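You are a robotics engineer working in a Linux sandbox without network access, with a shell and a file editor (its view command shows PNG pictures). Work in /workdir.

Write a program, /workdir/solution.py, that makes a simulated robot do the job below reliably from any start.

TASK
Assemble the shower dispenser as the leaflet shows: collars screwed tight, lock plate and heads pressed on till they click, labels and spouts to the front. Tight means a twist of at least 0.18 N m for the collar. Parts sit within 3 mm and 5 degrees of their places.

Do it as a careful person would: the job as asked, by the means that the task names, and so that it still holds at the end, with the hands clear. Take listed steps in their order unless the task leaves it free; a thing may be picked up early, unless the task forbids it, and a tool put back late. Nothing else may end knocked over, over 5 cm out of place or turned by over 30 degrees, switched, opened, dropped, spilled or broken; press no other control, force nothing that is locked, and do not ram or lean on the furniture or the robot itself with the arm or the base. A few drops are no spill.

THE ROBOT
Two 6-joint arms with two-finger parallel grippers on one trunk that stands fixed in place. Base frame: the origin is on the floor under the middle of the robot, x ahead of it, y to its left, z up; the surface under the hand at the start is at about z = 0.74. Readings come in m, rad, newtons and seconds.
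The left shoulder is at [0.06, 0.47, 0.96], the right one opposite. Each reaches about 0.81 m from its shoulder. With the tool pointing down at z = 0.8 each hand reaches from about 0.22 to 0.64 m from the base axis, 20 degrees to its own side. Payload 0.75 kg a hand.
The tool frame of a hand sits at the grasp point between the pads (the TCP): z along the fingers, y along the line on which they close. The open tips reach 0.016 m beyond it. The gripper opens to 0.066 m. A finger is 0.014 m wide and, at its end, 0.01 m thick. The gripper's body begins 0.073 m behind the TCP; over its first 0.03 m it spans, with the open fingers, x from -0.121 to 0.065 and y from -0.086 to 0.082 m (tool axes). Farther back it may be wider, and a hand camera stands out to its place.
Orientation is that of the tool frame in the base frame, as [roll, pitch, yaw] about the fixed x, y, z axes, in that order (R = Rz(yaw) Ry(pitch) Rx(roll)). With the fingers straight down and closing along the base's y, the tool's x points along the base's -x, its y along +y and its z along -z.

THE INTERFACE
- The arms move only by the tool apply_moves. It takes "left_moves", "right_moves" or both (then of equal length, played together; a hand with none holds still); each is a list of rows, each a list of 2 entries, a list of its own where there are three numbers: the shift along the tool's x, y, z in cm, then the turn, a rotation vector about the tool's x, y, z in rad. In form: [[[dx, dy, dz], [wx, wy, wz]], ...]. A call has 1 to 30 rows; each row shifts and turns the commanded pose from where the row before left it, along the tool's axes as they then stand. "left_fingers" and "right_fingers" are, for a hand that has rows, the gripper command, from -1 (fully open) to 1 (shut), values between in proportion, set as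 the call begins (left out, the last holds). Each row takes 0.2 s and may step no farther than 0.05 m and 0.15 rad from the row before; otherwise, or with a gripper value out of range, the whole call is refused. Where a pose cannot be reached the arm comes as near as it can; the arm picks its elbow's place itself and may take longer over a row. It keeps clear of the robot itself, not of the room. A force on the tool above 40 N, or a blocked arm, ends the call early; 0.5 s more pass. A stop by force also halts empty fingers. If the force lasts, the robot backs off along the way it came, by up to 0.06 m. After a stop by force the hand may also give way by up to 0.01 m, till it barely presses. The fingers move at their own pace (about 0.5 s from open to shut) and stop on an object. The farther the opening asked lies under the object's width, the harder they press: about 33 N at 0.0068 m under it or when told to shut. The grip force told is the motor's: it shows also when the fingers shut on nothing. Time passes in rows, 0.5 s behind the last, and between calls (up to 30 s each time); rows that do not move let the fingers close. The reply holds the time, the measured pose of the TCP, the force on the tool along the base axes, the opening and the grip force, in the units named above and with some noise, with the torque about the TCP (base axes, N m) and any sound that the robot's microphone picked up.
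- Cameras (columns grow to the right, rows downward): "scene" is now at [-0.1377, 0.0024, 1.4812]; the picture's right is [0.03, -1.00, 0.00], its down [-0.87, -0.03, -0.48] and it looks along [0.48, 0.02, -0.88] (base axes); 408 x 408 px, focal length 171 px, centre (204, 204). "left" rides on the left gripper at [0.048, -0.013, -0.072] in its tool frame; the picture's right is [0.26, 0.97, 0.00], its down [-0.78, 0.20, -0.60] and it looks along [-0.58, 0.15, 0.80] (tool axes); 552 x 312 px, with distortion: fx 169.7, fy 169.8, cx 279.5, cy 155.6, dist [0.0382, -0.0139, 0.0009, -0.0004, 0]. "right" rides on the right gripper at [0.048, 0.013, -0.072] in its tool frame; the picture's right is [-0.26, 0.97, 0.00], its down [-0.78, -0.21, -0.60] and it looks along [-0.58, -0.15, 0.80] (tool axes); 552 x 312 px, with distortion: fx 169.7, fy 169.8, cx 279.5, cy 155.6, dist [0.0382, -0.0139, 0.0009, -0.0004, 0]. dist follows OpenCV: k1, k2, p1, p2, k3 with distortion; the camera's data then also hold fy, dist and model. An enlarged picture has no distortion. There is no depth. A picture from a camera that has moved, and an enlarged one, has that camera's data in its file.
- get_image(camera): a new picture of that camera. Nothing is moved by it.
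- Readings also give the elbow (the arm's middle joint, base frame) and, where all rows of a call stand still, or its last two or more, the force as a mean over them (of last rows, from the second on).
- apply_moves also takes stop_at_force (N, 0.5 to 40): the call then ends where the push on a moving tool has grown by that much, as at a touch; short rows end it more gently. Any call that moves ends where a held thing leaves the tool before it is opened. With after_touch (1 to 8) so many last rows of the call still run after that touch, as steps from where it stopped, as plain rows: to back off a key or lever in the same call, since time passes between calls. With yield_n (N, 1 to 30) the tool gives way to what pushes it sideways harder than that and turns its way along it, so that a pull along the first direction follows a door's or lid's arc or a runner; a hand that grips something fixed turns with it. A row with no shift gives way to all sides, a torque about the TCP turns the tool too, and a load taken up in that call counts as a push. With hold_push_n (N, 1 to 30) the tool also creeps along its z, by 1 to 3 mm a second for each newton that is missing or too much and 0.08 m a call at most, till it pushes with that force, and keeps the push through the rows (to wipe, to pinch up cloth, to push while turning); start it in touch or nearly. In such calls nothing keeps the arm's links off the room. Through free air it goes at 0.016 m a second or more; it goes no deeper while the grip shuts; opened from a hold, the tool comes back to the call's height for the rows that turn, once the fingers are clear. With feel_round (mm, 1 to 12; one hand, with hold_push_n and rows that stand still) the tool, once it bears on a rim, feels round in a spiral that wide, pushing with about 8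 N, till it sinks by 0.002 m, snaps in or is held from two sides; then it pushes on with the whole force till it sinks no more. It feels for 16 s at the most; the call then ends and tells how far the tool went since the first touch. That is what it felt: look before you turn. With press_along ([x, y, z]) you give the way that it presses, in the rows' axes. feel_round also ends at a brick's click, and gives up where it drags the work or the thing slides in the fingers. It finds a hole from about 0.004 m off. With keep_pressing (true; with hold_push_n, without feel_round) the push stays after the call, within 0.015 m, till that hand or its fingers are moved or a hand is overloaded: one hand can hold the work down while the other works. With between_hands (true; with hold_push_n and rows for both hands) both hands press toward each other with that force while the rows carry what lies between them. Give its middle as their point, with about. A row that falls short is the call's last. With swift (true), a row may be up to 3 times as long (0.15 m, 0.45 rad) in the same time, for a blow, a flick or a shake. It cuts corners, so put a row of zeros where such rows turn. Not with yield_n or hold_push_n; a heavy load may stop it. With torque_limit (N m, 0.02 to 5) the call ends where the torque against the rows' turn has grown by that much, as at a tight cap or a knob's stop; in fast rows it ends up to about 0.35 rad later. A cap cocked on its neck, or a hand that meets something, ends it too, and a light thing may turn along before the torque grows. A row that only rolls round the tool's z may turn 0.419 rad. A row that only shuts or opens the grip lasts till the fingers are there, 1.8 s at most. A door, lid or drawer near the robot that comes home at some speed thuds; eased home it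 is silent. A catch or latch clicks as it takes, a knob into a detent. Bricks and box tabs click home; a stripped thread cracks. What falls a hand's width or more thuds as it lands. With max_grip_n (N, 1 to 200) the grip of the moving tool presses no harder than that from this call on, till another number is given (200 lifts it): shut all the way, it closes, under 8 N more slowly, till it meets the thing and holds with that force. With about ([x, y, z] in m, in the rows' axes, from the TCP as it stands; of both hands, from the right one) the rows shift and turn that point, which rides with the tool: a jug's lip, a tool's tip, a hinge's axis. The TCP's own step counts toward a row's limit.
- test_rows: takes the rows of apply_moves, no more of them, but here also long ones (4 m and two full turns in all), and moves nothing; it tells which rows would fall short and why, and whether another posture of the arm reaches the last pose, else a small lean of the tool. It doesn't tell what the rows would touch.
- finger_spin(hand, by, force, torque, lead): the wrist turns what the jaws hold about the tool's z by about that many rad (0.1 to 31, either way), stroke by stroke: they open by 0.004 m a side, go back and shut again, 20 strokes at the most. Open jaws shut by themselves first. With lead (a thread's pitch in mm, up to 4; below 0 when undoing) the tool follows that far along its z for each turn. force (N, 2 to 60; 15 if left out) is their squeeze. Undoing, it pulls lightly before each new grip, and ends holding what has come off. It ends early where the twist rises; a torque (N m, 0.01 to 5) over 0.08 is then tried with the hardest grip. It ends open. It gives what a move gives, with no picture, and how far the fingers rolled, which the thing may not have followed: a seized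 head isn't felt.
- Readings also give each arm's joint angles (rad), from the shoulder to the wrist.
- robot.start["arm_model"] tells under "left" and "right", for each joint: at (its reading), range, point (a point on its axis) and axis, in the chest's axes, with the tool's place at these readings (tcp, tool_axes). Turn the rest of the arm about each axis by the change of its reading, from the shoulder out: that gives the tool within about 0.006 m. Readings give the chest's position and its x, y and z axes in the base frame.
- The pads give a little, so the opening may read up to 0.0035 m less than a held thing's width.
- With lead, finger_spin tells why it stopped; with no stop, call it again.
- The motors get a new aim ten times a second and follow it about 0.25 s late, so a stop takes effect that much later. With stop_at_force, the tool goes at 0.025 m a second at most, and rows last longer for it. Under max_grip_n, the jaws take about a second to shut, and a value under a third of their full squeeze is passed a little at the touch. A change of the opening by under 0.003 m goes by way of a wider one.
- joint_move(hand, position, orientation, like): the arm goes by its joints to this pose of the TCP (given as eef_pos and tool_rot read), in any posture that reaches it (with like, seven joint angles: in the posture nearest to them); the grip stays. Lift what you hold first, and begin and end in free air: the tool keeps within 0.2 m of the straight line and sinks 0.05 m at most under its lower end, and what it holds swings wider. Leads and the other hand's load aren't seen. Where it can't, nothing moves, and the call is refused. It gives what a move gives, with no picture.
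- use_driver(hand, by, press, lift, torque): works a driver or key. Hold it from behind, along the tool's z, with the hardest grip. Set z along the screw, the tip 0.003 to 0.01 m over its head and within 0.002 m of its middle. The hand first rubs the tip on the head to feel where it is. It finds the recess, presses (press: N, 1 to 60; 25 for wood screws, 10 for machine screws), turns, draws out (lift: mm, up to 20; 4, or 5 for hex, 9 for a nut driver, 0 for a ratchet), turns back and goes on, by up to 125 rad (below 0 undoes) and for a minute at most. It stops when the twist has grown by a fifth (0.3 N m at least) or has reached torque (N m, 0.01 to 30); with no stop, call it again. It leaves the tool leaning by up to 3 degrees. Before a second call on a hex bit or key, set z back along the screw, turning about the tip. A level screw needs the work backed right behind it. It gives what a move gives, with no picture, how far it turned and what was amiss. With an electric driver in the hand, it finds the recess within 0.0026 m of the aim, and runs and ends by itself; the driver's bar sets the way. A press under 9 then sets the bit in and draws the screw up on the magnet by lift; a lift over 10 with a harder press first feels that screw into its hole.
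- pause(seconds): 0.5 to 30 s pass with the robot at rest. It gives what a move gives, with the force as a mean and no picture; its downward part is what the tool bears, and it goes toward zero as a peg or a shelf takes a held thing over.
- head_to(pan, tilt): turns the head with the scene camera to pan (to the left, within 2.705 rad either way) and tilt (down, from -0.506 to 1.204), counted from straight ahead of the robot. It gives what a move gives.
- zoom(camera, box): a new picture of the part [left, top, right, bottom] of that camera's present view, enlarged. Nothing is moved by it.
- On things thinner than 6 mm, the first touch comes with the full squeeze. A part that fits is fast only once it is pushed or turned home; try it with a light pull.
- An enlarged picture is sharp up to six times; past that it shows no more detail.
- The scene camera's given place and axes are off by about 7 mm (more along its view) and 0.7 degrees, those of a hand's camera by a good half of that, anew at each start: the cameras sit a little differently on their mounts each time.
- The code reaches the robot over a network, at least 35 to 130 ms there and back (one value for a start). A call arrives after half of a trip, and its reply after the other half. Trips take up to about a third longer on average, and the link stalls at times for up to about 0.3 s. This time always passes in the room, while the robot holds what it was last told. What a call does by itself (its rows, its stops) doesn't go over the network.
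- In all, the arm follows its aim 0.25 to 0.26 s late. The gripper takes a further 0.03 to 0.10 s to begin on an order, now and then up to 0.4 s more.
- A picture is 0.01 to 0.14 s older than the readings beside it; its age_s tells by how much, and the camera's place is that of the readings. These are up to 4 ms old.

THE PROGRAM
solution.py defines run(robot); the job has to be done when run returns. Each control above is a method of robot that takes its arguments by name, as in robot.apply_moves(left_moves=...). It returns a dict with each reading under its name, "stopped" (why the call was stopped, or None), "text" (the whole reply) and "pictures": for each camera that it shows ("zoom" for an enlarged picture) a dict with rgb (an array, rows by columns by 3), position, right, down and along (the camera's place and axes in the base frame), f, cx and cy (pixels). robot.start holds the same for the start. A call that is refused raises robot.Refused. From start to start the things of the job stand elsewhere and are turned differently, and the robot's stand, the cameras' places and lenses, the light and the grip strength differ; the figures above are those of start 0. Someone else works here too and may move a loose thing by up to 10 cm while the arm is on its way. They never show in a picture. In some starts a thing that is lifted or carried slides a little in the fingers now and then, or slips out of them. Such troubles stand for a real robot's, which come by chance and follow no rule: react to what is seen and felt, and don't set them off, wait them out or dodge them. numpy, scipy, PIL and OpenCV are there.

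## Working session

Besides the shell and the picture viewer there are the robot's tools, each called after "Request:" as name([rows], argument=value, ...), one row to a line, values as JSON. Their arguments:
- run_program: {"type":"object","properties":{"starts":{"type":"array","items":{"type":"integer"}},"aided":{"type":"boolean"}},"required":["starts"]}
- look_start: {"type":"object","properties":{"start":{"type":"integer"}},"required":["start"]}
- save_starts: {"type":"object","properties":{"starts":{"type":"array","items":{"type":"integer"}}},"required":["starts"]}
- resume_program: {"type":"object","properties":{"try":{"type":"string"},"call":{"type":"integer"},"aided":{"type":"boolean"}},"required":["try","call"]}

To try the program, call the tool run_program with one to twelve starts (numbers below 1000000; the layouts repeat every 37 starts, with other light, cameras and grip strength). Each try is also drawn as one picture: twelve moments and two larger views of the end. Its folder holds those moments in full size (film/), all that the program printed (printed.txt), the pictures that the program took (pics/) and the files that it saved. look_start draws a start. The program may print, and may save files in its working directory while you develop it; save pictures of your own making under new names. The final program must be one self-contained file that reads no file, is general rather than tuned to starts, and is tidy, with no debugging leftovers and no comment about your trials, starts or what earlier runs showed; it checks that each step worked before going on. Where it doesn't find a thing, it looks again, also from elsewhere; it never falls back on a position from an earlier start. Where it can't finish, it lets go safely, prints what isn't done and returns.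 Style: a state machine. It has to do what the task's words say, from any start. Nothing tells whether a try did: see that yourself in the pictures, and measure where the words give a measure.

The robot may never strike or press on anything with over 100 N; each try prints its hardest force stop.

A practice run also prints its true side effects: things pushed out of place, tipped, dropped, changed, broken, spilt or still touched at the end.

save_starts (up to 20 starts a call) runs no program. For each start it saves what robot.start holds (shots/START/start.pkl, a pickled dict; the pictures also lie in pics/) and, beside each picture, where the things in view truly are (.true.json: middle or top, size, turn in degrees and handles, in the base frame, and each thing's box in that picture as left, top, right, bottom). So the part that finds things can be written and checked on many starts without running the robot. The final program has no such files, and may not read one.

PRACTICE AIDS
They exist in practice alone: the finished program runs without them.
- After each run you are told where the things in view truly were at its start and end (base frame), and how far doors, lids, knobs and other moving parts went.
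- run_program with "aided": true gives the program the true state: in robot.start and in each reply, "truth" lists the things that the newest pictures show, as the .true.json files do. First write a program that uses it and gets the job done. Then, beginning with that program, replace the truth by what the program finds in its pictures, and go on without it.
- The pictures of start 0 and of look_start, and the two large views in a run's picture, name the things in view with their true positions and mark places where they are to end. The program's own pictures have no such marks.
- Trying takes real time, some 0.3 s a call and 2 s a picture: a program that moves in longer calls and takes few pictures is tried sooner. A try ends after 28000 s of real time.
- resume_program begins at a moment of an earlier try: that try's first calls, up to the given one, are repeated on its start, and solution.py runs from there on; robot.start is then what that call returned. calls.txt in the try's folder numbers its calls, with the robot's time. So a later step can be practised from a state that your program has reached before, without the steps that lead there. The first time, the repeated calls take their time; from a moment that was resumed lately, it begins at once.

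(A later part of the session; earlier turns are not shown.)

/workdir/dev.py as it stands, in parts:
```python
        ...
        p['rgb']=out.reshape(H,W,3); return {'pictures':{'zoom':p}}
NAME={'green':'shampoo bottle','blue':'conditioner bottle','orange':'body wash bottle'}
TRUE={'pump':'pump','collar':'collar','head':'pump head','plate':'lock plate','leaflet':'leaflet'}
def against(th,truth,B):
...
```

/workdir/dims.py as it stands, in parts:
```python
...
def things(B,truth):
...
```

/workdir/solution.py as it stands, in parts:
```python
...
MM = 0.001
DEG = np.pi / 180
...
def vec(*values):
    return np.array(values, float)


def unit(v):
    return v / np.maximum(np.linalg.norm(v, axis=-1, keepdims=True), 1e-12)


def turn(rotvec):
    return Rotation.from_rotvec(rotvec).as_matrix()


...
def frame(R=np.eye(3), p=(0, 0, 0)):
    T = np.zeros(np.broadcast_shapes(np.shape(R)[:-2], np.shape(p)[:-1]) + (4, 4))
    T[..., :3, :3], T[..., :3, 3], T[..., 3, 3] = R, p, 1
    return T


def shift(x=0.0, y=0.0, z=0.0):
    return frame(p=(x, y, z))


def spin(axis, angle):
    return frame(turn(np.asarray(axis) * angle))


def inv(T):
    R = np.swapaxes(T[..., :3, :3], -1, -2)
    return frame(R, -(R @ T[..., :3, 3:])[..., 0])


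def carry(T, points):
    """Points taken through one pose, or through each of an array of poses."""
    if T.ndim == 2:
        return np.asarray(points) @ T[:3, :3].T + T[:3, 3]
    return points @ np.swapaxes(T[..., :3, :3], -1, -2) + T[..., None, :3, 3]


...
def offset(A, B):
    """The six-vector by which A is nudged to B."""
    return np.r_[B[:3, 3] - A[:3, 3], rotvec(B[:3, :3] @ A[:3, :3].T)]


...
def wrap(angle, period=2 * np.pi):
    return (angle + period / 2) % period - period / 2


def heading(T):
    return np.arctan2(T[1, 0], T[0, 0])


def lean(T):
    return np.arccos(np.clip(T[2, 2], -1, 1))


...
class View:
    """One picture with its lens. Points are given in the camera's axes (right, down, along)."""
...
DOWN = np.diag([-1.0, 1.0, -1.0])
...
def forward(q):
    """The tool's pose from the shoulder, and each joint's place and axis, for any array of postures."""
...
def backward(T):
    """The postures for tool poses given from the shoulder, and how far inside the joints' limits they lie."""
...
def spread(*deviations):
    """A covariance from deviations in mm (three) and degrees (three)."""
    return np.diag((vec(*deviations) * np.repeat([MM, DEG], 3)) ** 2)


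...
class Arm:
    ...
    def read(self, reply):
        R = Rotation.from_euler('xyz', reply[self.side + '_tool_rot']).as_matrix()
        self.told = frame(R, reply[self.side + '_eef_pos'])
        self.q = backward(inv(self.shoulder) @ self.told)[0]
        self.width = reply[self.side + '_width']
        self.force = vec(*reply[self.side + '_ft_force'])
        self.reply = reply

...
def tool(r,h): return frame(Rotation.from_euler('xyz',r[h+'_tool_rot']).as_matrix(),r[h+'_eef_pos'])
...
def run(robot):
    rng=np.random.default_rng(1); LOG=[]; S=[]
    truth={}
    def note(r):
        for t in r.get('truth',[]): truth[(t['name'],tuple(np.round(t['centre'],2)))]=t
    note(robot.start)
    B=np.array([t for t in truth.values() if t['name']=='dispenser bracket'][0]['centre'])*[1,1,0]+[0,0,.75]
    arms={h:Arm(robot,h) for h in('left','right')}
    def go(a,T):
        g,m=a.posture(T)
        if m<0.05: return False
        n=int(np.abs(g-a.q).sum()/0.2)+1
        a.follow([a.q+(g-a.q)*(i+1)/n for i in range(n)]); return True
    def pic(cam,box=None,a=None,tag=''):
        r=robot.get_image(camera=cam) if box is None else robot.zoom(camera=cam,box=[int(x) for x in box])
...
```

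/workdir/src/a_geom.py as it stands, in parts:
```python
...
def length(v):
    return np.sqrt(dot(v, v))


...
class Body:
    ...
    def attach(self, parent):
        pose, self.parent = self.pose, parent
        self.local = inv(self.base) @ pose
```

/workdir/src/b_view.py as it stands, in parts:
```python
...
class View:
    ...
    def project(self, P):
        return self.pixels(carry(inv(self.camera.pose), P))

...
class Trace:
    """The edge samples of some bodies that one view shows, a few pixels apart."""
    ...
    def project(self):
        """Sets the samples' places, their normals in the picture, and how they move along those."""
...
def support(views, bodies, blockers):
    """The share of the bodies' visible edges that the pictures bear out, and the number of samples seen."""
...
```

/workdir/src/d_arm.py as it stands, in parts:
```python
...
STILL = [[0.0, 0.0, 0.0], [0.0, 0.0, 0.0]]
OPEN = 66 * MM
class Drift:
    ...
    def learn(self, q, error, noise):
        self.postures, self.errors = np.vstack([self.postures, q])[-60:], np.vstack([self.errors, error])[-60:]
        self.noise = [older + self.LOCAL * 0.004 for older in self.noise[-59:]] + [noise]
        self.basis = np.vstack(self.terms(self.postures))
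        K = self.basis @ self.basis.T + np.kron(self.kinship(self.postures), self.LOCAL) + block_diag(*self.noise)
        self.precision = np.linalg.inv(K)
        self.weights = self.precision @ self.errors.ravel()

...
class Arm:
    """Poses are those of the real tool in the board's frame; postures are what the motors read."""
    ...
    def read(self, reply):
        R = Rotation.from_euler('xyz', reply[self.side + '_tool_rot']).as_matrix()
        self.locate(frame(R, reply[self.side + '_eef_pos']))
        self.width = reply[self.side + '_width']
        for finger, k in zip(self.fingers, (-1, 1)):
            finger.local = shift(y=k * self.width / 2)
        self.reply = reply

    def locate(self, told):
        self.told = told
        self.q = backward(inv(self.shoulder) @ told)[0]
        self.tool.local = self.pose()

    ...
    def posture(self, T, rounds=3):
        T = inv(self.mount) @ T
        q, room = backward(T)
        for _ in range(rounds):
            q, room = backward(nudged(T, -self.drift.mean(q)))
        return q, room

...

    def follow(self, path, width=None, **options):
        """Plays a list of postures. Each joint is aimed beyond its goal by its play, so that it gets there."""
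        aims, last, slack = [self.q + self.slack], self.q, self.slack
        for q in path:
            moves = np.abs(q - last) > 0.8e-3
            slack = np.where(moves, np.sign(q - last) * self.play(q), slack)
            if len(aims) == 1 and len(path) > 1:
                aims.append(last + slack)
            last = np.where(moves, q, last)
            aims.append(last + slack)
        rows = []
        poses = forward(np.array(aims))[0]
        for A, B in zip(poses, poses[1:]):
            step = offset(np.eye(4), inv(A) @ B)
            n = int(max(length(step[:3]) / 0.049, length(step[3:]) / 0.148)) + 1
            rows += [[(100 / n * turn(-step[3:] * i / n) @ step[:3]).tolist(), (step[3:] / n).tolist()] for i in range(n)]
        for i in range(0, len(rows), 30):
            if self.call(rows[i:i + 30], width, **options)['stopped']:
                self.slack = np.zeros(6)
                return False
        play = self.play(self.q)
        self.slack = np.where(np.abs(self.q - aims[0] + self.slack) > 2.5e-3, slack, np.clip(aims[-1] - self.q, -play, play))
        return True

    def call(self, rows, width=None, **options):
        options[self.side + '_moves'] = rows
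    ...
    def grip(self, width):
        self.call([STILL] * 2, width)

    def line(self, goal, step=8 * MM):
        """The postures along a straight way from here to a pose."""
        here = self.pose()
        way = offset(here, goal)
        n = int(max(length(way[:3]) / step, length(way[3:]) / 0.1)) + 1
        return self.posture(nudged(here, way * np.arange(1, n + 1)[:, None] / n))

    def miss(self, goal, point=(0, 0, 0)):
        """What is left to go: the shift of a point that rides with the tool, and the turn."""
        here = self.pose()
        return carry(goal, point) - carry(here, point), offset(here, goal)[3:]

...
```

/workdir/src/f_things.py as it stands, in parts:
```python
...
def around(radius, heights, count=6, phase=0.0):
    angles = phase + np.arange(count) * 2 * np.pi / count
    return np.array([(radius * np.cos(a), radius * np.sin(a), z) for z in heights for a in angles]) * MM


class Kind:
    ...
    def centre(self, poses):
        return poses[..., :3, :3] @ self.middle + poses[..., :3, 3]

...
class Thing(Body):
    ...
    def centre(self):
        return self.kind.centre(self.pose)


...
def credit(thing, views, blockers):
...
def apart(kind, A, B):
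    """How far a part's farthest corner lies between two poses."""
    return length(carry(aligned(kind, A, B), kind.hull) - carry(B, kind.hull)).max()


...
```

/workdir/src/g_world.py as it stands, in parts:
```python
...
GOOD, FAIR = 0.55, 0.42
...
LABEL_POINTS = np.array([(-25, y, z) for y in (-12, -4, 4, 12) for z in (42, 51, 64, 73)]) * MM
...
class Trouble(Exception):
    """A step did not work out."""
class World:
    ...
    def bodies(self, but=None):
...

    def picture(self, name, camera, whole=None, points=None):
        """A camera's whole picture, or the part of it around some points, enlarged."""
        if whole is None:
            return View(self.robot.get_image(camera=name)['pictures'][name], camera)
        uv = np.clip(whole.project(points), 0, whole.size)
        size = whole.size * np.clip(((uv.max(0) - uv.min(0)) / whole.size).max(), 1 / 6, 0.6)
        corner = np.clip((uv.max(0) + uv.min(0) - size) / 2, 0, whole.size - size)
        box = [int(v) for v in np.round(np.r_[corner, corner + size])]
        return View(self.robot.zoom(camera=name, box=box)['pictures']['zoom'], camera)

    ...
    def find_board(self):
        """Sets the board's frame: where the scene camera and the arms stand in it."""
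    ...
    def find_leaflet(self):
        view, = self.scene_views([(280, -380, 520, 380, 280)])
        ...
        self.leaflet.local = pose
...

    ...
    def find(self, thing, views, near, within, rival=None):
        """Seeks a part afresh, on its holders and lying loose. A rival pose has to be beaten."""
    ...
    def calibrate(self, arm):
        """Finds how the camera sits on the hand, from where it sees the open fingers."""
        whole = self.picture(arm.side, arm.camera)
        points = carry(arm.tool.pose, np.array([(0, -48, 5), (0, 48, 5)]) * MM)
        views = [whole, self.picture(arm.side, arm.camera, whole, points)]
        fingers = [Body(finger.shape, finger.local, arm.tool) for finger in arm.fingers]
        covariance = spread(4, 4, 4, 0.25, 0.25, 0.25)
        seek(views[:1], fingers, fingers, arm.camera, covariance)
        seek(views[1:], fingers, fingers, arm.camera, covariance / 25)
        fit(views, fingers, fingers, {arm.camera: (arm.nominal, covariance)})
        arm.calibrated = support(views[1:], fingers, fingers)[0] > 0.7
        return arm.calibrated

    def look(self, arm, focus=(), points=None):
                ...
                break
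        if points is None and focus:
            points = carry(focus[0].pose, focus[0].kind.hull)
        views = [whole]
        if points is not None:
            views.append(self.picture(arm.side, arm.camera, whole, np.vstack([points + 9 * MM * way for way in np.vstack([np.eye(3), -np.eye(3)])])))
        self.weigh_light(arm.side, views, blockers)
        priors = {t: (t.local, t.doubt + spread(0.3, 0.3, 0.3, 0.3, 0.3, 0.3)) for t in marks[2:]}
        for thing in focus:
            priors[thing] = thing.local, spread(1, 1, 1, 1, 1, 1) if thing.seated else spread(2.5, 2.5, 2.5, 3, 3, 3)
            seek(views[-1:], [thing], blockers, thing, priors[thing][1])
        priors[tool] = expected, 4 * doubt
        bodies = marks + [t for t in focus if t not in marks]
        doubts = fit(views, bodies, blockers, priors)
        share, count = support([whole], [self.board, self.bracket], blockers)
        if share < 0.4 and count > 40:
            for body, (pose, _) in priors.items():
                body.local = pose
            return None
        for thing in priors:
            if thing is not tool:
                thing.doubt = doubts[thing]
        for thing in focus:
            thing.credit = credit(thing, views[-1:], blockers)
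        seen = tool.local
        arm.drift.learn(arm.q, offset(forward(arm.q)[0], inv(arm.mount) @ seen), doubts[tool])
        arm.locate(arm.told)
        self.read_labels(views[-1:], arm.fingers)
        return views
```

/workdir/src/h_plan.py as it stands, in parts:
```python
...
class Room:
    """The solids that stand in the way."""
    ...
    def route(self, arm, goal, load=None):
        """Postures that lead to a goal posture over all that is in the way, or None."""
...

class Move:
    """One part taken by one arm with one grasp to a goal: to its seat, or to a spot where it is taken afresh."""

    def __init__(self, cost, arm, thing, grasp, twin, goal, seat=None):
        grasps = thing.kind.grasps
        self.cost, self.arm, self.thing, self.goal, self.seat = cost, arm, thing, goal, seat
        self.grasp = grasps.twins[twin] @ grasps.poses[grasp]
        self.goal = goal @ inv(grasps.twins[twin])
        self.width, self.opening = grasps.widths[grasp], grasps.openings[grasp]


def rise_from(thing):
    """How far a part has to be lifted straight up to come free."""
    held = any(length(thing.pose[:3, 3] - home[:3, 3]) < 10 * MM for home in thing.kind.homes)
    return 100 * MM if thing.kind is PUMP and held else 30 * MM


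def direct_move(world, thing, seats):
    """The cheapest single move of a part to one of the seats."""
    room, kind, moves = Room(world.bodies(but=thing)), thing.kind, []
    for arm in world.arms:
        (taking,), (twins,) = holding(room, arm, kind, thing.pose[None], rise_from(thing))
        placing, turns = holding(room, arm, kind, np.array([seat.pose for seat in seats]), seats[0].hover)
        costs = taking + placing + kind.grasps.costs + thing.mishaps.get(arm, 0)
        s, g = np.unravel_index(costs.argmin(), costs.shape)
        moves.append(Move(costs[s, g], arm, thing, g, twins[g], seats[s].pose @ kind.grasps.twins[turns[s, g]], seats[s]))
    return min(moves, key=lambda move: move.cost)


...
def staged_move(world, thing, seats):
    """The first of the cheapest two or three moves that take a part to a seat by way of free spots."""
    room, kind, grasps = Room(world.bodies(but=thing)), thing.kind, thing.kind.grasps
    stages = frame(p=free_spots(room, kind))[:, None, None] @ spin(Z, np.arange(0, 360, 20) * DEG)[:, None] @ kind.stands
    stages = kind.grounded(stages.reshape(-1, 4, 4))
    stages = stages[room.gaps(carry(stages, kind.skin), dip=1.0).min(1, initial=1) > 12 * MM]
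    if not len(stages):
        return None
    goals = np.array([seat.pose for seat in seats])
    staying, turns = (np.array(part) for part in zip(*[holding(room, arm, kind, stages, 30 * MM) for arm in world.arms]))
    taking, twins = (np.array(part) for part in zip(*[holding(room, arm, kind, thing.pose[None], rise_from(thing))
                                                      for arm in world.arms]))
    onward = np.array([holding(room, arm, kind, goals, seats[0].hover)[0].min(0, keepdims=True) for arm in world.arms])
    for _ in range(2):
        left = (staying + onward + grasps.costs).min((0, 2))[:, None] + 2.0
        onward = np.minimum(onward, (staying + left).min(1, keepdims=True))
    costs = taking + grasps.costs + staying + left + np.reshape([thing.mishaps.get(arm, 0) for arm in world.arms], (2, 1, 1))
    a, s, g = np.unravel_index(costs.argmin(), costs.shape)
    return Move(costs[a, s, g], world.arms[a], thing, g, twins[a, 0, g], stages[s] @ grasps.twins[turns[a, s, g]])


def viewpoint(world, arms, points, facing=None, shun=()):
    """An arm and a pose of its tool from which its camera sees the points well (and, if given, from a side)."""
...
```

```bash
cd /workdir && rm .gitignore && mkdir -p bak && cp -r src bak/src_0930 && python - <<'E'
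s=open('/workdir/src/h_plan.py').read()
old=s[s.index('class Move:'):s.index('def rise_from')]
new='''class Seat:
    """A place for a part, at a point (mm) of another body. Its way in is straight down, with a halt to look and
    aim at each of the stations: a height over the seat, and the height on the part that has to be centred there."""

    def __init__(self, on, point, stations, turn=np.eye(4), final=True):
        self.on, self.point, self.turn, self.final = on, vec(*point) * MM, turn, final
        self.stations = np.array(stations) * MM
        self.hover = self.stations[0, 0]
        self.part = None

    @property
    def pose(self):
        return frame(p=carry(self.on.pose, self.point)) @ self.turn


class Move:
    """One part taken by one arm with one grasp to its seat, or to a spot where it is taken afresh."""

    def __init__(self, cost, arm, thing, seat, grasp, taken, placed):
        grasps = thing.kind.grasps
        self.cost, self.arm, self.thing, self.seat = cost, arm, thing, seat
        self.grasp, self.turn = grasps.twins[taken] @ grasps.poses[grasp], grasps.twins[placed] @ inv(grasps.twins[taken])
        self.width, self.opening = grasps.widths[grasp], grasps.openings[grasp]

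    def taking(self, short=0.0):
        return self.thing.pose @ self.grasp @ shift(z=-short)

    def placing(self, height=0.0):
        return shift(z=height) @ self.seat.pose @ self.turn @ inv(self.thing.local)


'''
s=s.replace(old,new)
s=s.replace("Move(costs[s, g], arm, thing, g, twins[g], seats[s].pose @ kind.grasps.twins[turns[s, g]], seats[s])","Move(costs[s, g], arm, thing, seats[s], g, twins[g], turns[s, g])")
s=s.replace("    return Move(costs[a, s, g], world.arms[a], thing, g, twins[a, 0, g], stages[s] @ grasps.twins[turns[a, s, g]])",
"""    spot = Seat(world.board, (0, 0, 0), [(25, 0)], stages[s], final=False)
    return Move(costs[a, s, g], world.arms[a], thing, spot, g, twins[a, 0, g], turns[a, s, g])""")
open('/workdir/src/h_plan.py','w').write(s)

s=open('/workdir/src/d_arm.py').read()
s=s.replace('''    def follow(self, path, width=None, **options):
        """Plays a list of postures. Each joint is aimed beyond its goal by its play, so that it gets there."""''','''    def follow(self, path, width=None, touch=False, **options):
        """Plays a list of postures. Each joint is aimed beyond its goal by its play, so that it gets there.
        Where the tool may touch something, all that is left of the way is counted as wound up in the joints."""''')
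s=s.replace('''        return True

    def call(''','''        if touch:
            self.slack = aims[-1] - self.q
        return True

    def call(''')
s=s.replace('''    def miss(self''','''    def glide(self, goal, **options):
        path, play = self.line(goal)
        if play.min() < -0.05 or np.abs(np.diff(np.vstack([self.q, path]), axis=0)).max() > 0.7:
            return False
        return self.follow(path, **options)

    def miss(self''')
open('/workdir/src/d_arm.py','w').write(s)

s=open('/workdir/src/g_world.py').read()
s=s.replace('''            priors[thing] = thing.local, spread(1, 1, 1, 1, 1, 1) if thing.seated else spread(2.5, 2.5, 2.5, 3, 3, 3)
''','''            priors[thing] = thing.local, (spread(1.5, 0.7, 1.5, 1, 2.5, 1) if thing.parent is tool
                                          else thing.doubt + spread(1, 1, 1, 1, 1, 1))
''')
s=s.replace('''        for thing in focus:
            thing.credit = credit(thing, views[-1:], blockers)
        seen = tool.local
        arm.drift.learn(arm.q, offset(forward(arm.q)[0], inv(arm.mount) @ seen), doubts[tool])
        arm.locate(arm.told)
''','''        seen = tool.local
        arm.drift.learn(arm.q, offset(forward(arm.q)[0], inv(arm.mount) @ seen), doubts[tool])
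        arm.locate(arm.told)
        for thing in focus:
            if thing.parent is None:
                thing.local = tool.local @ inv(seen) @ thing.local
            thing.credit = credit(thing, views[-1:], blockers)
''')
open('/workdir/src/g_world.py','w').write(s)
E
cat > src/i_skills.py <<'E'
# ---------------------------------------------------------------- what the hands do


def load_of(world, arm):
    return next((thing for thing in world.things if thing.parent is arm.tool), None)


def travel(world, arm, goal, width=None):
    """Takes the tool, and what it holds, over all that is in the way to a pose."""
    load = load_of(world, arm)
    q, play = arm.posture(goal)
    path = Room(world.bodies(but=load)).route(arm, q, load) if play > 0 else None
    if path is None:
        raise Trouble('no free way for the %s hand' % arm.side)
    if not arm.follow(path[1::2][:-1].tolist() and np.vstack([path[1::2][:-1], path[-1:]]) if len(path) > 3 else path, width):
        raise Trouble('the %s arm was stopped on its way' % arm.side)
E
cat > src/i_skills.py <<'E'
# ---------------------------------------------------------------- what the hands do


def load_of(world, arm):
    return next((thing for thing in world.things if thing.parent is arm.tool), None)


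def parking(arm):
    return backward(frame(turn(arm.sign * 20 * DEG * Z) @ DOWN, (0.14, arm.sign * 0.11, 0.16)))[0]


def travel(world, arm, q, width=None):
    """Takes the tool, and what it holds, over all that is in the way to a posture."""
    load = load_of(world, arm)
    path = Room(world.bodies(but=load)).route(arm, q, load)
    if path is None:
        raise Trouble('no free way for the %s hand' % arm.side)
    if not arm.follow(path[(len(path) - 1) % 2::2], width):
        raise Trouble('the %s arm was stopped on its way' % arm.side)


def park(world, arms):
    for arm in arms:
        if np.abs(arm.q - parking(arm)).max() > 0.1:
            travel(world, arm, parking(arm))


def bring(world, arm, goal, width=None):
    """Travels to a pose of the tool with the other arm out of the way. An arm that has not yet been seen
    against the board goes by way of a look at the bracket."""
    park(world, [other for other in world.arms if other is not arm])
    if not len(arm.drift.postures):
        get_bearings(world, arm)
    q, play = arm.posture(goal)
    if play < 0:
        raise Trouble('out of reach of the %s hand' % arm.side)
    travel(world, arm, q, width)


def get_bearings(world, arm):
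    for tilt, yaw, x, y, z in ((0, 50, 0.07, 0.12, 0.23), (0, 20, 0.12, 0.2, 0.25), (-15, 70, 0.03, 0.16, 0.22)):
        goal = frame(turn(-arm.sign * yaw * DEG * Z) @ DOWN, (x, arm.sign * y, z)) @ spin(Y, tilt * DEG)
        while arm.posture(goal)[1] < 0.3:
            goal = frame(p=0.01 * unit((arm.mount[:3, 3] - goal[:3, 3]) * (1, 1, 0))) @ goal
        travel(world, arm, arm.posture(goal)[0], OPEN)
        if (arm.calibrated or world.calibrate(arm)) and world.look(arm):
            return
    raise Trouble('the %s camera does not make out the board' % arm.side)


def examine(world, arm, thing):
    """Looks at a loose part; where it is not as expected, seeks it close by. Tells whether it has stayed put."""
    before = thing.pose
    views = world.look(arm, [thing])
    if views is None:
        raise Trouble('the %s camera does not make out the board' % arm.side)
    if thing.credit < GOOD:
        world.find(thing, views, thing.kind.centre(before), 0.13, (thing.credit, thing.local))
        if thing.found and apart(thing.kind, thing.pose, before) > 4 * MM:
            world.look(arm, [thing])
    thing.found = thing.sure = thing.credit > FAIR
    return thing.found and apart(thing.kind, thing.pose, before) < 8 * MM


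def take(world, move):
    """Goes to a part, grips it and lifts it free. Tells whether the part was still where the move expected it."""
    arm, thing = move.arm, move.thing
    back, rise = thing.kind.grasps.back, rise_from(thing)
    bring(world, arm, move.taking(back), move.opening)
    if not examine(world, arm, thing):
        return False
    arm.settle(move.taking(back), across=2 * MM, height=5 * MM, angle=1.5 * DEG)
    arm.glide(move.taking(14 * MM))
    if not examine(world, arm, thing):
        arm.glide(arm.pose() @ shift(z=14 * MM - back))
        return False
    arm.settle(move.taking(14 * MM), height=4 * MM)
    arm.glide(move.taking())
    arm.settle(move.taking(), across=1.2 * MM, tries=4)
    arm.call([STILL] * 4, 0.0, max_grip_n=200)
    if abs(arm.width - move.width + 1.5 * MM) > 4 * MM:
        arm.grip(move.opening)
        arm.glide(arm.pose() @ shift(z=-back))
        raise Trouble('the %s did not come into the fingers' % thing.name)
    thing.attach(arm.tool)
    thing.local[1, 3] = inv(move.grasp)[1, 3]
    arm.glide(shift(z=rise) @ arm.pose())
    return True


def aim(world, move, height, level):
    """Holds the part at a height over its seat, looking and correcting till the given level of it is centred."""
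    arm, thing, seat = move.arm, move.thing, move.seat
    for _ in range(4):
        entry = carry(thing.pose, (0, 0, level))
        points = np.vstack([entry + around(thing.kind.bounds[1, 0] / MM, (0,), 4), seat.pose[:3, 3] + (level + height - 8 * MM) * Z])
        if world.look(arm, [thing] + [seat.on] * isinstance(seat.on, Thing), points) is None:
            raise Trouble('the %s camera does not make out the board' % arm.side)
        point = carry(thing.local, (0, 0, level))
        away, askew = arm.miss(move.placing(height), point)
        if length(away[:2]) < 0.7 * MM and length(askew) < 1 * DEG:
            return
        arm.settle(move.placing(height), point, across=0.5 * MM, height=2 * MM, angle=0.6 * DEG)


def deliver(world, move):
    arm, thing, seat = move.arm, move.thing, move.seat
    bring(world, arm, move.placing(seat.hover))
    for height, level in seat.stations:
        arm.glide(move.placing(height))
        aim(world, move, height, level)


def let_go(world, move):
    arm, thing = move.arm, move.thing
    thing.attach(None)
    arm.call([STILL] * 3, move.opening)
    arm.glide(arm.pose() @ shift(z=-thing.kind.grasps.back))
E
cat > dbg.py <<'E'
# ================================================================ DEV HARNESS
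import pickle, time, os, traceback
np.set_printoptions(precision=1, suppress=True, linewidth=200)
U = np.repeat([1e3, 1 / DEG], 3)
class Dbg: n = 0; calls = 0; truth = {}; B = None; f = None; looks = []; t = 0; cpu = time.process_time(); PICS = True
def log(*a):
    if Dbg.f is None: Dbg.f = open('log.txt', 'w')
    print('[%d %.0fs]' % (Dbg.calls, Dbg.t), *a, file=Dbg.f, flush=True)
def draw(view, bodies, blockers=None, scale=2, gamma=0.7, apart=3, im=None, color=(255, 0, 0)):
    if im is None: im = cv2.resize((255 * (view.rgb / 255.) ** gamma).astype(np.uint8), None, fx=scale, fy=scale, interpolation=cv2.INTER_CUBIC)
    if not bodies: return im
    t = Trace(view, bodies, bodies if blockers is None else blockers, apart)
    if t.count:
        t.project()
        for u, v in (t.uv + 0.5) * scale - 0.5: cv2.circle(im, (int(round(u * 16)), int(round(v * 16))), 12, color, -1, cv2.LINE_AA, 4)
    return im
NAME = {'green': 'shampoo bottle', 'blue': 'conditioner bottle', 'orange': 'body wash bottle'}
TRUE = {'pump': 'pump', 'collar': 'collar', 'head': 'pump head', 'plate': 'lock plate'}
def versus(th):
    if Dbg.B is None: return ''
    c = [t for t in Dbg.truth if t['name'] == (NAME[th.colour] if th.kind is BOTTLE else TRUE[th.kind.name])]
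    if not c: return ''
    tr = min(c, key=lambda t: length(th.centre + Dbg.B - t['centre']))
    return 'TRUE c%s yaw %s tilt %s err %s' % ((tr['centre'] - Dbg.B) * 1e3, wrap(tr['yaw'] + 90, 360), tr['tilt'], (th.centre + Dbg.B - tr['centre']) * 1e3)
def show(th): return '%s cr %.2f c%s yaw %.1f lean %.1f %s' % (th.name, th.credit, th.centre * 1e3, heading(th.pose) / DEG, lean(th.pose) / DEG, versus(th))
class Spy:
    def __init__(self, robot):
        self.robot, self.start, self.Refused = robot, robot.start, robot.Refused; self.note(robot.start)
    def note(self, r):
        Dbg.t = r.get('time', Dbg.t)
        if r.get('truth'):
            Dbg.truth = r['truth']
            for t in r['truth']:
                if t['name'] == 'dispenser bracket':
                    B = vec(*t['centre'][:2], .75)
                    if Dbg.B is None: Dbg.B = B
                    elif length(B - Dbg.B) > 1e-4 or t['yaw'] != -90: log('BRACKET MOVED', t)
    def __getattr__(self, name):
        def call(**k):
            r = getattr(self.robot, name)(**k); Dbg.calls += 1; self.note(r)
            if name not in ('get_image', 'zoom'):
                h = k.get('hand') or ('left' if 'left_moves' in k else 'right')
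                extra = [l for l in r['text'].split('\n') if not l.startswith(('left_', 'right_', 'time', 'chest', 'head pan', 'Done', 'truth'))]
                log('   ', name, h[0], len(k.get(h + '_moves', ())), {a: b for a, b in k.items() if 'moves' not in a and a != 'hand'} or '', 'F', np.array(r[h + '_ft_force']), 'w %.1f g %.0f' % (r[h + '_width'] * 1e3, r[h + '_grip_force']), r['stopped'] or '', ' | '.join(extra)[:600])
            return r
        return call
def snapshot(w): return dict(things=[(t.name, t.found, t.sure, t.seated, t.local.copy(), None if t.parent is None else [a.tool for a in w.arms].index(t.parent), t.credit, t.doubt, t.faces.copy()) for t in w.things], shelf=w.shelf.local, leaflet=w.leaflet.local, scene=w.scene_camera.local, mats=dict(w.mats),
    arms=[dict(q=a.q, told=a.told, mount=a.mount, cam=a.camera.local, nominal=a.nominal, width=a.width, tool=a.tool.local, drift=dict(a.drift.__dict__), slack=a.slack, calibrated=a.calibrated) for a in w.arms])
def restore(w, s, live=True):
    for t, (_, t.found, t.sure, t.seated, t.local, p, t.credit, t.doubt, t.faces) in zip(w.things, s['things']): t.parent = None if p is None else w.arms[p].tool
    w.shelf.local, w.leaflet.local, w.scene_camera.local, w.mats = s['shelf'], s['leaflet'], s['scene'], s['mats']
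    for a, d in zip(w.arms, s['arms']):
        a.mount, a.camera.local, a.nominal, a.slack, a.calibrated = d['mount'], d['cam'], d['nominal'], d['slack'], d['calibrated']; a.drift.__dict__.update(d['drift'])
        a.locate(a.told if live else d['told'])
        if not live:
            a.width = d['width']; a.tool.local = d['tool']
            for f, k in zip(a.fingers, (-1, 1)): f.local = shift(y=k * a.width / 2)
_view = View.__init__
def view_init(self, picture, camera): _view(self, picture, camera); self.picture = picture
View.__init__ = view_init
_look = World.look
def look(self, arm, focus=(), points=None, **k):
    before = snapshot(self); guess = arm.pose(); taken = []
    _pic = self.picture
    def picture(*a, **k): taken.append(_pic(*a, **k)); return taken[-1]
    self.picture = picture
    try: views = _look(self, arm, focus, points, **k)
    finally: del self.picture
    Dbg.n += 1; bl = self.bodies() + arm.fingers
    log('LOOK', Dbg.n, arm.side, 'FAILED' if views is None else '', 'tool', arm.pose()[:3, 3] * 1e3, 'moved', offset(guess, arm.pose()) * U, 'board %.2f %d' % support(taken[:1], [self.board, self.bracket], bl))
    for t in focus: log('      ', show(t), 'inhand %s' % (np.r_[t.local[:3, 3] * 1e3, t.local[:3, 2] / DEG],) if t.parent else '')
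    if Dbg.PICS:
        ims = [draw(v, list(focus), bl, 1.5, apart=7, color=(0, 255, 0), im=draw(v, [b for b in bl if b not in focus and b is not self.leaflet], bl, 1.5, apart=7)) for v in taken]
        cv2.imwrite('L%03d.jpg' % Dbg.n, np.hstack(ims)[..., ::-1])
    pickle.dump(dict(before=before, after=snapshot(self), side=arm.side, focus=[self.things.index(t) for t in focus], points=points, pics=[v.picture for v in taken], truth=Dbg.truth, B=Dbg.B, call=Dbg.calls, k=k), open('L%03d.pkl' % Dbg.n, 'wb'))
    return views
World.look = look
_survey = World.survey
def survey(self, *a, **k):
    r = _survey(self, *a, **k); log('SURVEY')
    for t in self.things:
        if not t.seated: log('      ', t.found, t.sure, show(t), t.faces if t.kind is BOTTLE else '')
    return r
World.survey = survey
_settle = Arm.settle
def settle(self, goal, point=(0, 0, 0), *a, **k):
    m0 = np.r_[self.miss(goal, point)] * U; r = _settle(self, goal, point, *a, **k); log('  settle', r, m0, '->', np.r_[self.miss(goal, point)] * U); return r
Arm.settle = settle
_glide = Arm.glide
def glide(self, goal, *a, **k):
    m0 = np.r_[self.miss(goal)] * U; r = _glide(self, goal, *a, **k); log('  glide', r, m0, '->', np.r_[self.miss(goal)] * U); return r
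Arm.glide = glide
def checkpoint(w, name, **more): pickle.dump(dict(snapshot(w), **more), open('C%03d_%s.pkl' % (Dbg.calls, name), 'wb')); log('CHECKPOINT', name)
def showmove(m):
    T = m.taking(); P = m.seat.pose @ m.turn @ m.grasp
    log('MOVE cost %.2f' % m.cost, m.arm.side, m.thing.name, 'final' if m.seat.final else 'STAGE', 'from', T[:3, 3] * 1e3, 'z', T[:3, 2], 'x', T[:3, 0], 'to', P[:3, 3] * 1e3, 'z', P[:3, 2], 'x', P[:3, 0], 'w', m.width * 1e3)
E
cat > exp.py <<'E'
def begin(robot):
    w = World(robot)
    for a in w.arms:
        q = parking(a); n = int(np.abs(q - a.q).sum() / 0.2) + 1
        a.follow([a.q + (q - a.q) * (i + 1) / n for i in range(n)])
    robot.head_to(pan=0.0, tilt=0.9)
    log('board', w.find_board()); w.find_leaflet(); w.survey()
    return w
def run(robot):
    robot = Spy(robot); log(os.getcwd(), os.path.exists('/workdir/dev.py'))
    try:
        w = begin(robot)
        for b in w.things[:3]:
            tr = [t for t in Dbg.truth if t['name'] == NAME[b.colour]]
        todo = list(w.things[:3])
        seats = {b: Seat(w.bracket, (0, POCKETS[b.colour], FLOOR), [(48, 0), (30, 0)]) for b in todo}
        for b in todo:
            for _ in range(3):
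                if b.faces.max() > 0 or (b.faces < 0).sum() == 3: break
                k = np.flatnonzero(b.faces == 0)[0]; face = b.pose @ spin(Z, k * np.pi / 2)
                arm, T = viewpoint(w, w.arms, carry(face, LABEL_POINTS), -face[:3, 0]); log('view', b.name, k, arm and arm.side)
                if arm is None: b.faces[k] = -0.01; continue
                bring(w, arm, T); examine(w, arm, b); log(b.faces)
            k = b.faces.argmax(); b.local = b.local @ spin(Z, k * np.pi / 2); b.faces = np.roll(b.faces, -k); log(show(b))
        while todo:
            m = min((direct_move(w, b, [seats[b]]) for b in todo), key=lambda m: m.cost); showmove(m)
            if not take(w, m): continue
            deliver(w, m); checkpoint(w, 'over')
            a = m.arm
            for h in (19, 8, -1):
                a.glide(m.placing(h * MM), touch=True); w.look(a, [m.thing])
            let_go(w, m); w.look(a, [m.thing]); todo.remove(m.thing); m.thing.seated = True
        park(w, w.arms); checkpoint(w, 'bottles')
    except Exception:
        log(traceback.format_exc()); print(traceback.format_exc())
E
cat > mk.sh <<'E'
#!/bin/bash
# mk.sh exp.py -> solution.py with the dev harness
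cd /workdir; (for f in src/[a-y]_*.py; do cat $f; echo; echo; done; cat dbg.py; [ -n "$1" ] && cat $1) > solution.py; python -c "import ast;ast.parse(open('solution.py').read())"
E
chmod +x mk.sh; ./mk.sh exp.py
```

```text
(no output)
```

Request:
run_program(starts=[1], aided=true)

```text
start 1: the program ran to its end; ended at 49 s after 22 calls; force stops 0; side effects: none; picture: runs/014_start1/film.png
truly, at the start (base frame, m): shampoo bottle middle [0.329, 0.112, 0.803], turned 126.0 degrees; pump middle [0.515, 0.24, 0.816], turned -90.0 degrees; conditioner bottle middle [0.44, 0.076, 0.803], turned 80.0 degrees; pump middle [0.515, 0.18, 0.816], turned -90.0 degrees; body wash bottle middle [0.267, 0.232, 0.803], turned 12.0 degrees; pump middle [0.515, 0.12, 0.816], turned -90.0 degrees; collar middle [0.34, -0.255, 0.758], turned -90.0 degrees; pump head middle [0.491, -0.275, 0.772], turned -90.0 degrees; collar middle [0.327, -0.317, 0.758], turned 38.0 degrees; pump head middle [0.491, -0.335, 0.772], turned -90.0 degrees; collar middle [0.34, -0.375, 0.758], turned -90.0 degrees; pump head middle [0.491, -0.395, 0.772], turned -90.0 degrees; lock plate middle [0.51, -0.09, 0.766], turned -90.0 degrees; dispenser bracket middle [0.345, -0.06, 0.806], turned -90.0 degrees; dispenser parts board middle [0.415, -0.06, 0.792], turned -90.0 degrees
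truly, at the end (base frame, m): shampoo bottle middle [0.329, 0.112, 0.803], turned 126.0 degrees; pump middle [0.515, 0.24, 0.816], turned -90.0 degrees; conditioner bottle middle [0.44, 0.076, 0.803], turned 80.0 degrees; pump middle [0.515, 0.18, 0.816], turned -90.0 degrees; body wash bottle middle [0.267, 0.232, 0.803], turned 12.0 degrees; pump middle [0.515, 0.12, 0.816], turned -90.0 degrees; collar middle [0.34, -0.255, 0.758], turned -90.0 degrees; pump head middle [0.491, -0.275, 0.772], turned -90.0 degrees; collar middle [0.327, -0.317, 0.758], turned 38.0 degrees; pump head middle [0.491, -0.335, 0.772], turned -90.0 degrees; collar middle [0.34, -0.375, 0.758], turned -90.0 degrees; pump head middle [0.491, -0.395, 0.772], turned -90.0 degrees; lock plate middle [0.51, -0.09, 0.766], turned -90.0 degrees; dispenser parts board middle [0.415, -0.06, 0.792], turned -90.0 degrees; dispenser bracket middle [0.345, -0.06, 0.806], turned -90.0 degrees; leaflet middle [0.764, -0.004, 0.873], turned -106.0 degrees
Traceback (most recent call last):
  File "solution.py", line 1778, in run
    bring(w, arm, T); examine(w, arm, b); log(b.faces)
                      ~~~~~~~^^^^^^^^^^^
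  File "solution.py", line 1593, in examine
    views = world.look(arm, [thing])
  File "solution.py", line 1733, in look
    cv2.imwrite('L%03d.jpg' % Dbg.n, np.hstack(ims)[..., ::-1])
                                     ~~~~~~~~~^^^^^
ValueError: all the input array dimensions except for the concatenation axis must match exactly, but along dimension 0, the array at index 0 has size 468 and the array at index 1 has size 472
```

```bash
cd /workdir && cat runs/014_start1/log.txt | cut -c1-260; ls runs/014_start1 runs/014_start1/pics; wc -l solution.py; sed -i 's/np.hstack(ims)\[..., ::-1\])/np.hstack([i[:460] for i in ims])[..., ::-1])/' dbg.py; ./mk.sh exp.py
```

```text
[0 0s] /workdir/runs/014_start1 True
[1 6s]     apply_moves l 26  F [4.7 3.8 5. ] w 66.1 g 0  left joints allow a turn about the tool's z of: [2.618, -3.316]
[2 10s]     apply_moves r 19  F [ 5.  -2.4  5.4] w 66.1 g 0  right joints allow a turn about the tool's z of: [3.316, -2.618]
[3 11s]     head_to r 0 {'pan': 0.0, 'tilt': 0.9} F [ 4.  -2.8  2.7] w 66.1 g 0  
[5 11s] board True
[14 11s] SURVEY
[14 11s]        True True green bottle cr 0.85 c[-15.1 172.4  52.8] yaw 35.5 lean 0.4 TRUE c[-16. 172.  53.] yaw -144.0 tilt 0 err [ 0.9  0.4 -0.2] [-2.  0.  0.  0.]
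[14 11s]        True True blue bottle cr 0.87 c[ 95.6 136.1  53.2] yaw -9.8 lean 0.5 TRUE c[ 95. 136.  53.] yaw 170.0 tilt 0 err [0.6 0.1 0.2] [-4.  0.  0.  0.]
[14 11s]        True True orange bottle cr 0.84 c[-76.6 292.9  52.1] yaw 12.5 lean 0.2 TRUE c[-78. 292.  53.] yaw 102.0 tilt 0 err [ 1.4  0.9 -0.9] [-1.  0.  0.  0.]
[14 11s]        True True plate cr 0.93 c[165.2 -30.   16.4] yaw 0.1 lean 0.3 TRUE c[165. -30.  16.] yaw 0.0 tilt 0 err [ 0.2 -0.   0.4] 
[14 11s]        True True pump cr 0.79 c[170.5 180.1  65.8] yaw -0.0 lean 0.4 TRUE c[170. 180.  66.] yaw 0.0 tilt 0 err [ 0.5  0.1 -0.2] 
[14 11s]        True True pump cr 0.75 c[170.4 300.   65.8] yaw -0.0 lean 0.3 TRUE c[170. 300.  66.] yaw 0.0 tilt 0 err [ 0.4  0.  -0.2] 
[14 11s]        True True pump cr 0.72 c[170.4 240.1  65.8] yaw -0.0 lean 0.3 TRUE c[170. 240.  66.] yaw 0.0 tilt 0 err [ 0.4  0.1 -0.2] 
[14 11s]        True True collar cr 0.86 c[ -17.8 -257.4    7.9] yaw -0.0 lean 0.9 TRUE c[ -18. -257.    8.] yaw 128.0 tilt 0 err [ 0.2 -0.4 -0.1] 
[14 11s]        True True collar cr 0.84 c[  -5.  -195.     8.4] yaw 0.0 lean 0.6 TRUE c[  -5. -195.    8.] yaw 0.0 tilt 0 err [-0.   0.   0.4] 
[14 11s]        True True collar cr 0.81 c[  -4.8 -315.4    8. ] yaw 0.0 lean 0.7 TRUE c[  -5. -315.    8.] yaw 0.0 tilt 0 err [ 0.2 -0.4  0. ] 
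[14 11s]        True True head cr 0.85 c[ 146.2 -335.    22.4] yaw -0.7 lean 1.2 TRUE c[ 146. -335.   22.] yaw 0.0 tilt 0 err [0.2 0.  0.4] 
[14 11s]        True True head cr 0.79 c[ 146.3 -275.    22.4] yaw -0.4 lean 1.1 TRUE c[ 146. -275.   22.] yaw 0.0 tilt 0 err [ 0.3 -0.   0.4] 
[14 11s]        True True head cr 0.73 c[ 146.1 -215.    22.4] yaw -0.4 lean 1.2 TRUE c[ 146. -215.   22.] yaw 0.0 tilt 0 err [0.1 0.  0.4] 
[14 11s] view green bottle 1 right
[15 35s]     apply_moves r 30 {'right_fingers': -1.0} F [-6.5 -0.5 -3.3] w 66.1 g 0  right joints allow a turn about the tool's z of: [3.142, -2.793]
[16 41s]     apply_moves r 30 {'right_fingers': -1.0} F [-8.  -7.3 -1. ] w 66.1 g 0  right joints allow a turn about the tool's z of: [3.142, -2.793]
[19 41s] LOOK 1 right  tool [  51.3 -119.4  219.6] moved [-21.8   4.9  -2.7  -0.5   1.9  -1.2] board 0.64 550
[20 48s]     apply_moves r 26  F [-11.2 -13.1   0.5] w 66.1 g 0  right joints allow a turn about the tool's z of: [4.189, -1.745]
[22 48s] LOOK 2 right  tool [ 66.5  24.7 120.1] moved [ 2.2  1.4 -0.4  1.1  0.1  0. ] board 0.79 475
[22 48s]        green bottle cr 0.87 c[-15.3 169.9  54.5] yaw 34.6 lean 1.3 TRUE c[-16. 172.  53.] yaw -144.0 tilt 0 err [ 0.7 -2.1  1.5] 
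[22 48s] Traceback (most recent call last):
  File "solution.py", line 1778, in run
    bring(w, arm, T); examine(w, arm, b); log(b.faces)
                      ~~~~~~~^^^^^^^^^^^
  File "solution.py", line 1593, in examine
    views = world.look(arm, [thing])
  File "solution.py", line 1733, in look
    cv2.imwrite('L%03d.jpg' % Dbg.n, np.hstack(ims)[..., ::-1])
                                     ~~~~~~~~~^^^^^
    return _nx.concatenate(arrs, 1, dtype=dtype, casting=casting)
           ~~~~~~~~~~~~~~~^^^^^^^^^^^^^^^^^^^^^^^^^^^^^^^^^^^^^^^
ValueError: all the input array dimensions except for the concatenation axis must match exactly, but along dimension 0, the array at index 0 has size 468 and the array at index 1 has size 472

runs/014_start1:
L001.jpg
L001.pkl
calls.txt
film
film.png
log.txt
pics
printed.txt
solution.py

runs/014_start1/pics:
000_left.json
000_left.png
000_right.json
000_right.png
000_scene.json
000_scene.png
006_scene.json
006_scene.png
007_zoom.json
007_zoom.png
008_scene.json
008_scene.png
009_zoom.json
009_zoom.png
010_scene.json
010_scene.png
011_zoom.json
011_zoom.png
012_zoom.json
012_zoom.png
013_zoom.json
013_zoom.png
014_zoom.json
014_zoom.png
015_zoom.json
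015_zoom.png
016_zoom.json
016_zoom.png
021_right.json
021_right.png
022_zoom.json
022_zoom.png
023_right.json
023_right.png
026_right.json
026_right.png
027_zoom.json
027_zoom.png
1790 solution.py
```

Request:
run_program(starts=[1], aided=true)

```text
start 1: the program ran to its end; ended at 395 s after 245 calls; force stops 0; side effects: none; picture: runs/015_start1/film.png
truly, at the start (base frame, m): shampoo bottle middle [0.329, 0.112, 0.803], turned 126.0 degrees; pump middle [0.515, 0.24, 0.816], turned -90.0 degrees; conditioner bottle middle [0.44, 0.076, 0.803], turned 80.0 degrees; pump middle [0.515, 0.18, 0.816], turned -90.0 degrees; body wash bottle middle [0.267, 0.232, 0.803], turned 12.0 degrees; pump middle [0.515, 0.12, 0.816], turned -90.0 degrees; collar middle [0.34, -0.255, 0.758], turned -90.0 degrees; pump head middle [0.491, -0.275, 0.772], turned -90.0 degrees; collar middle [0.327, -0.317, 0.758], turned 38.0 degrees; pump head middle [0.491, -0.335, 0.772], turned -90.0 degrees; collar middle [0.34, -0.375, 0.758], turned -90.0 degrees; pump head middle [0.491, -0.395, 0.772], turned -90.0 degrees; lock plate middle [0.51, -0.09, 0.766], turned -90.0 degrees; dispenser bracket middle [0.345, -0.06, 0.806], turned -90.0 degrees; dispenser parts board middle [0.415, -0.06, 0.792], turned -90.0 degrees
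truly, at the end (base frame, m): shampoo bottle middle [0.345, 0.003, 0.811], turned -89.0 degrees; conditioner bottle middle [0.345, -0.061, 0.811], turned -90.0 degrees; body wash bottle middle [0.346, -0.125, 0.811], turned -90.0 degrees; pump middle [0.515, 0.12, 0.816], turned -90.0 degrees; collar middle [0.34, -0.255, 0.758], turned -90.0 degrees; pump head middle [0.491, -0.275, 0.772], turned -90.0 degrees; collar middle [0.327, -0.317, 0.758], turned 38.0 degrees; pump head middle [0.491, -0.335, 0.772], turned -90.0 degrees; collar middle [0.34, -0.375, 0.758], turned -90.0 degrees; pump head middle [0.491, -0.395, 0.772], turned -90.0 degrees; lock plate middle [0.51, -0.09, 0.766], turned -90.0 degrees; yellow cloth middle [0.419, 0.465, 0.746]
```

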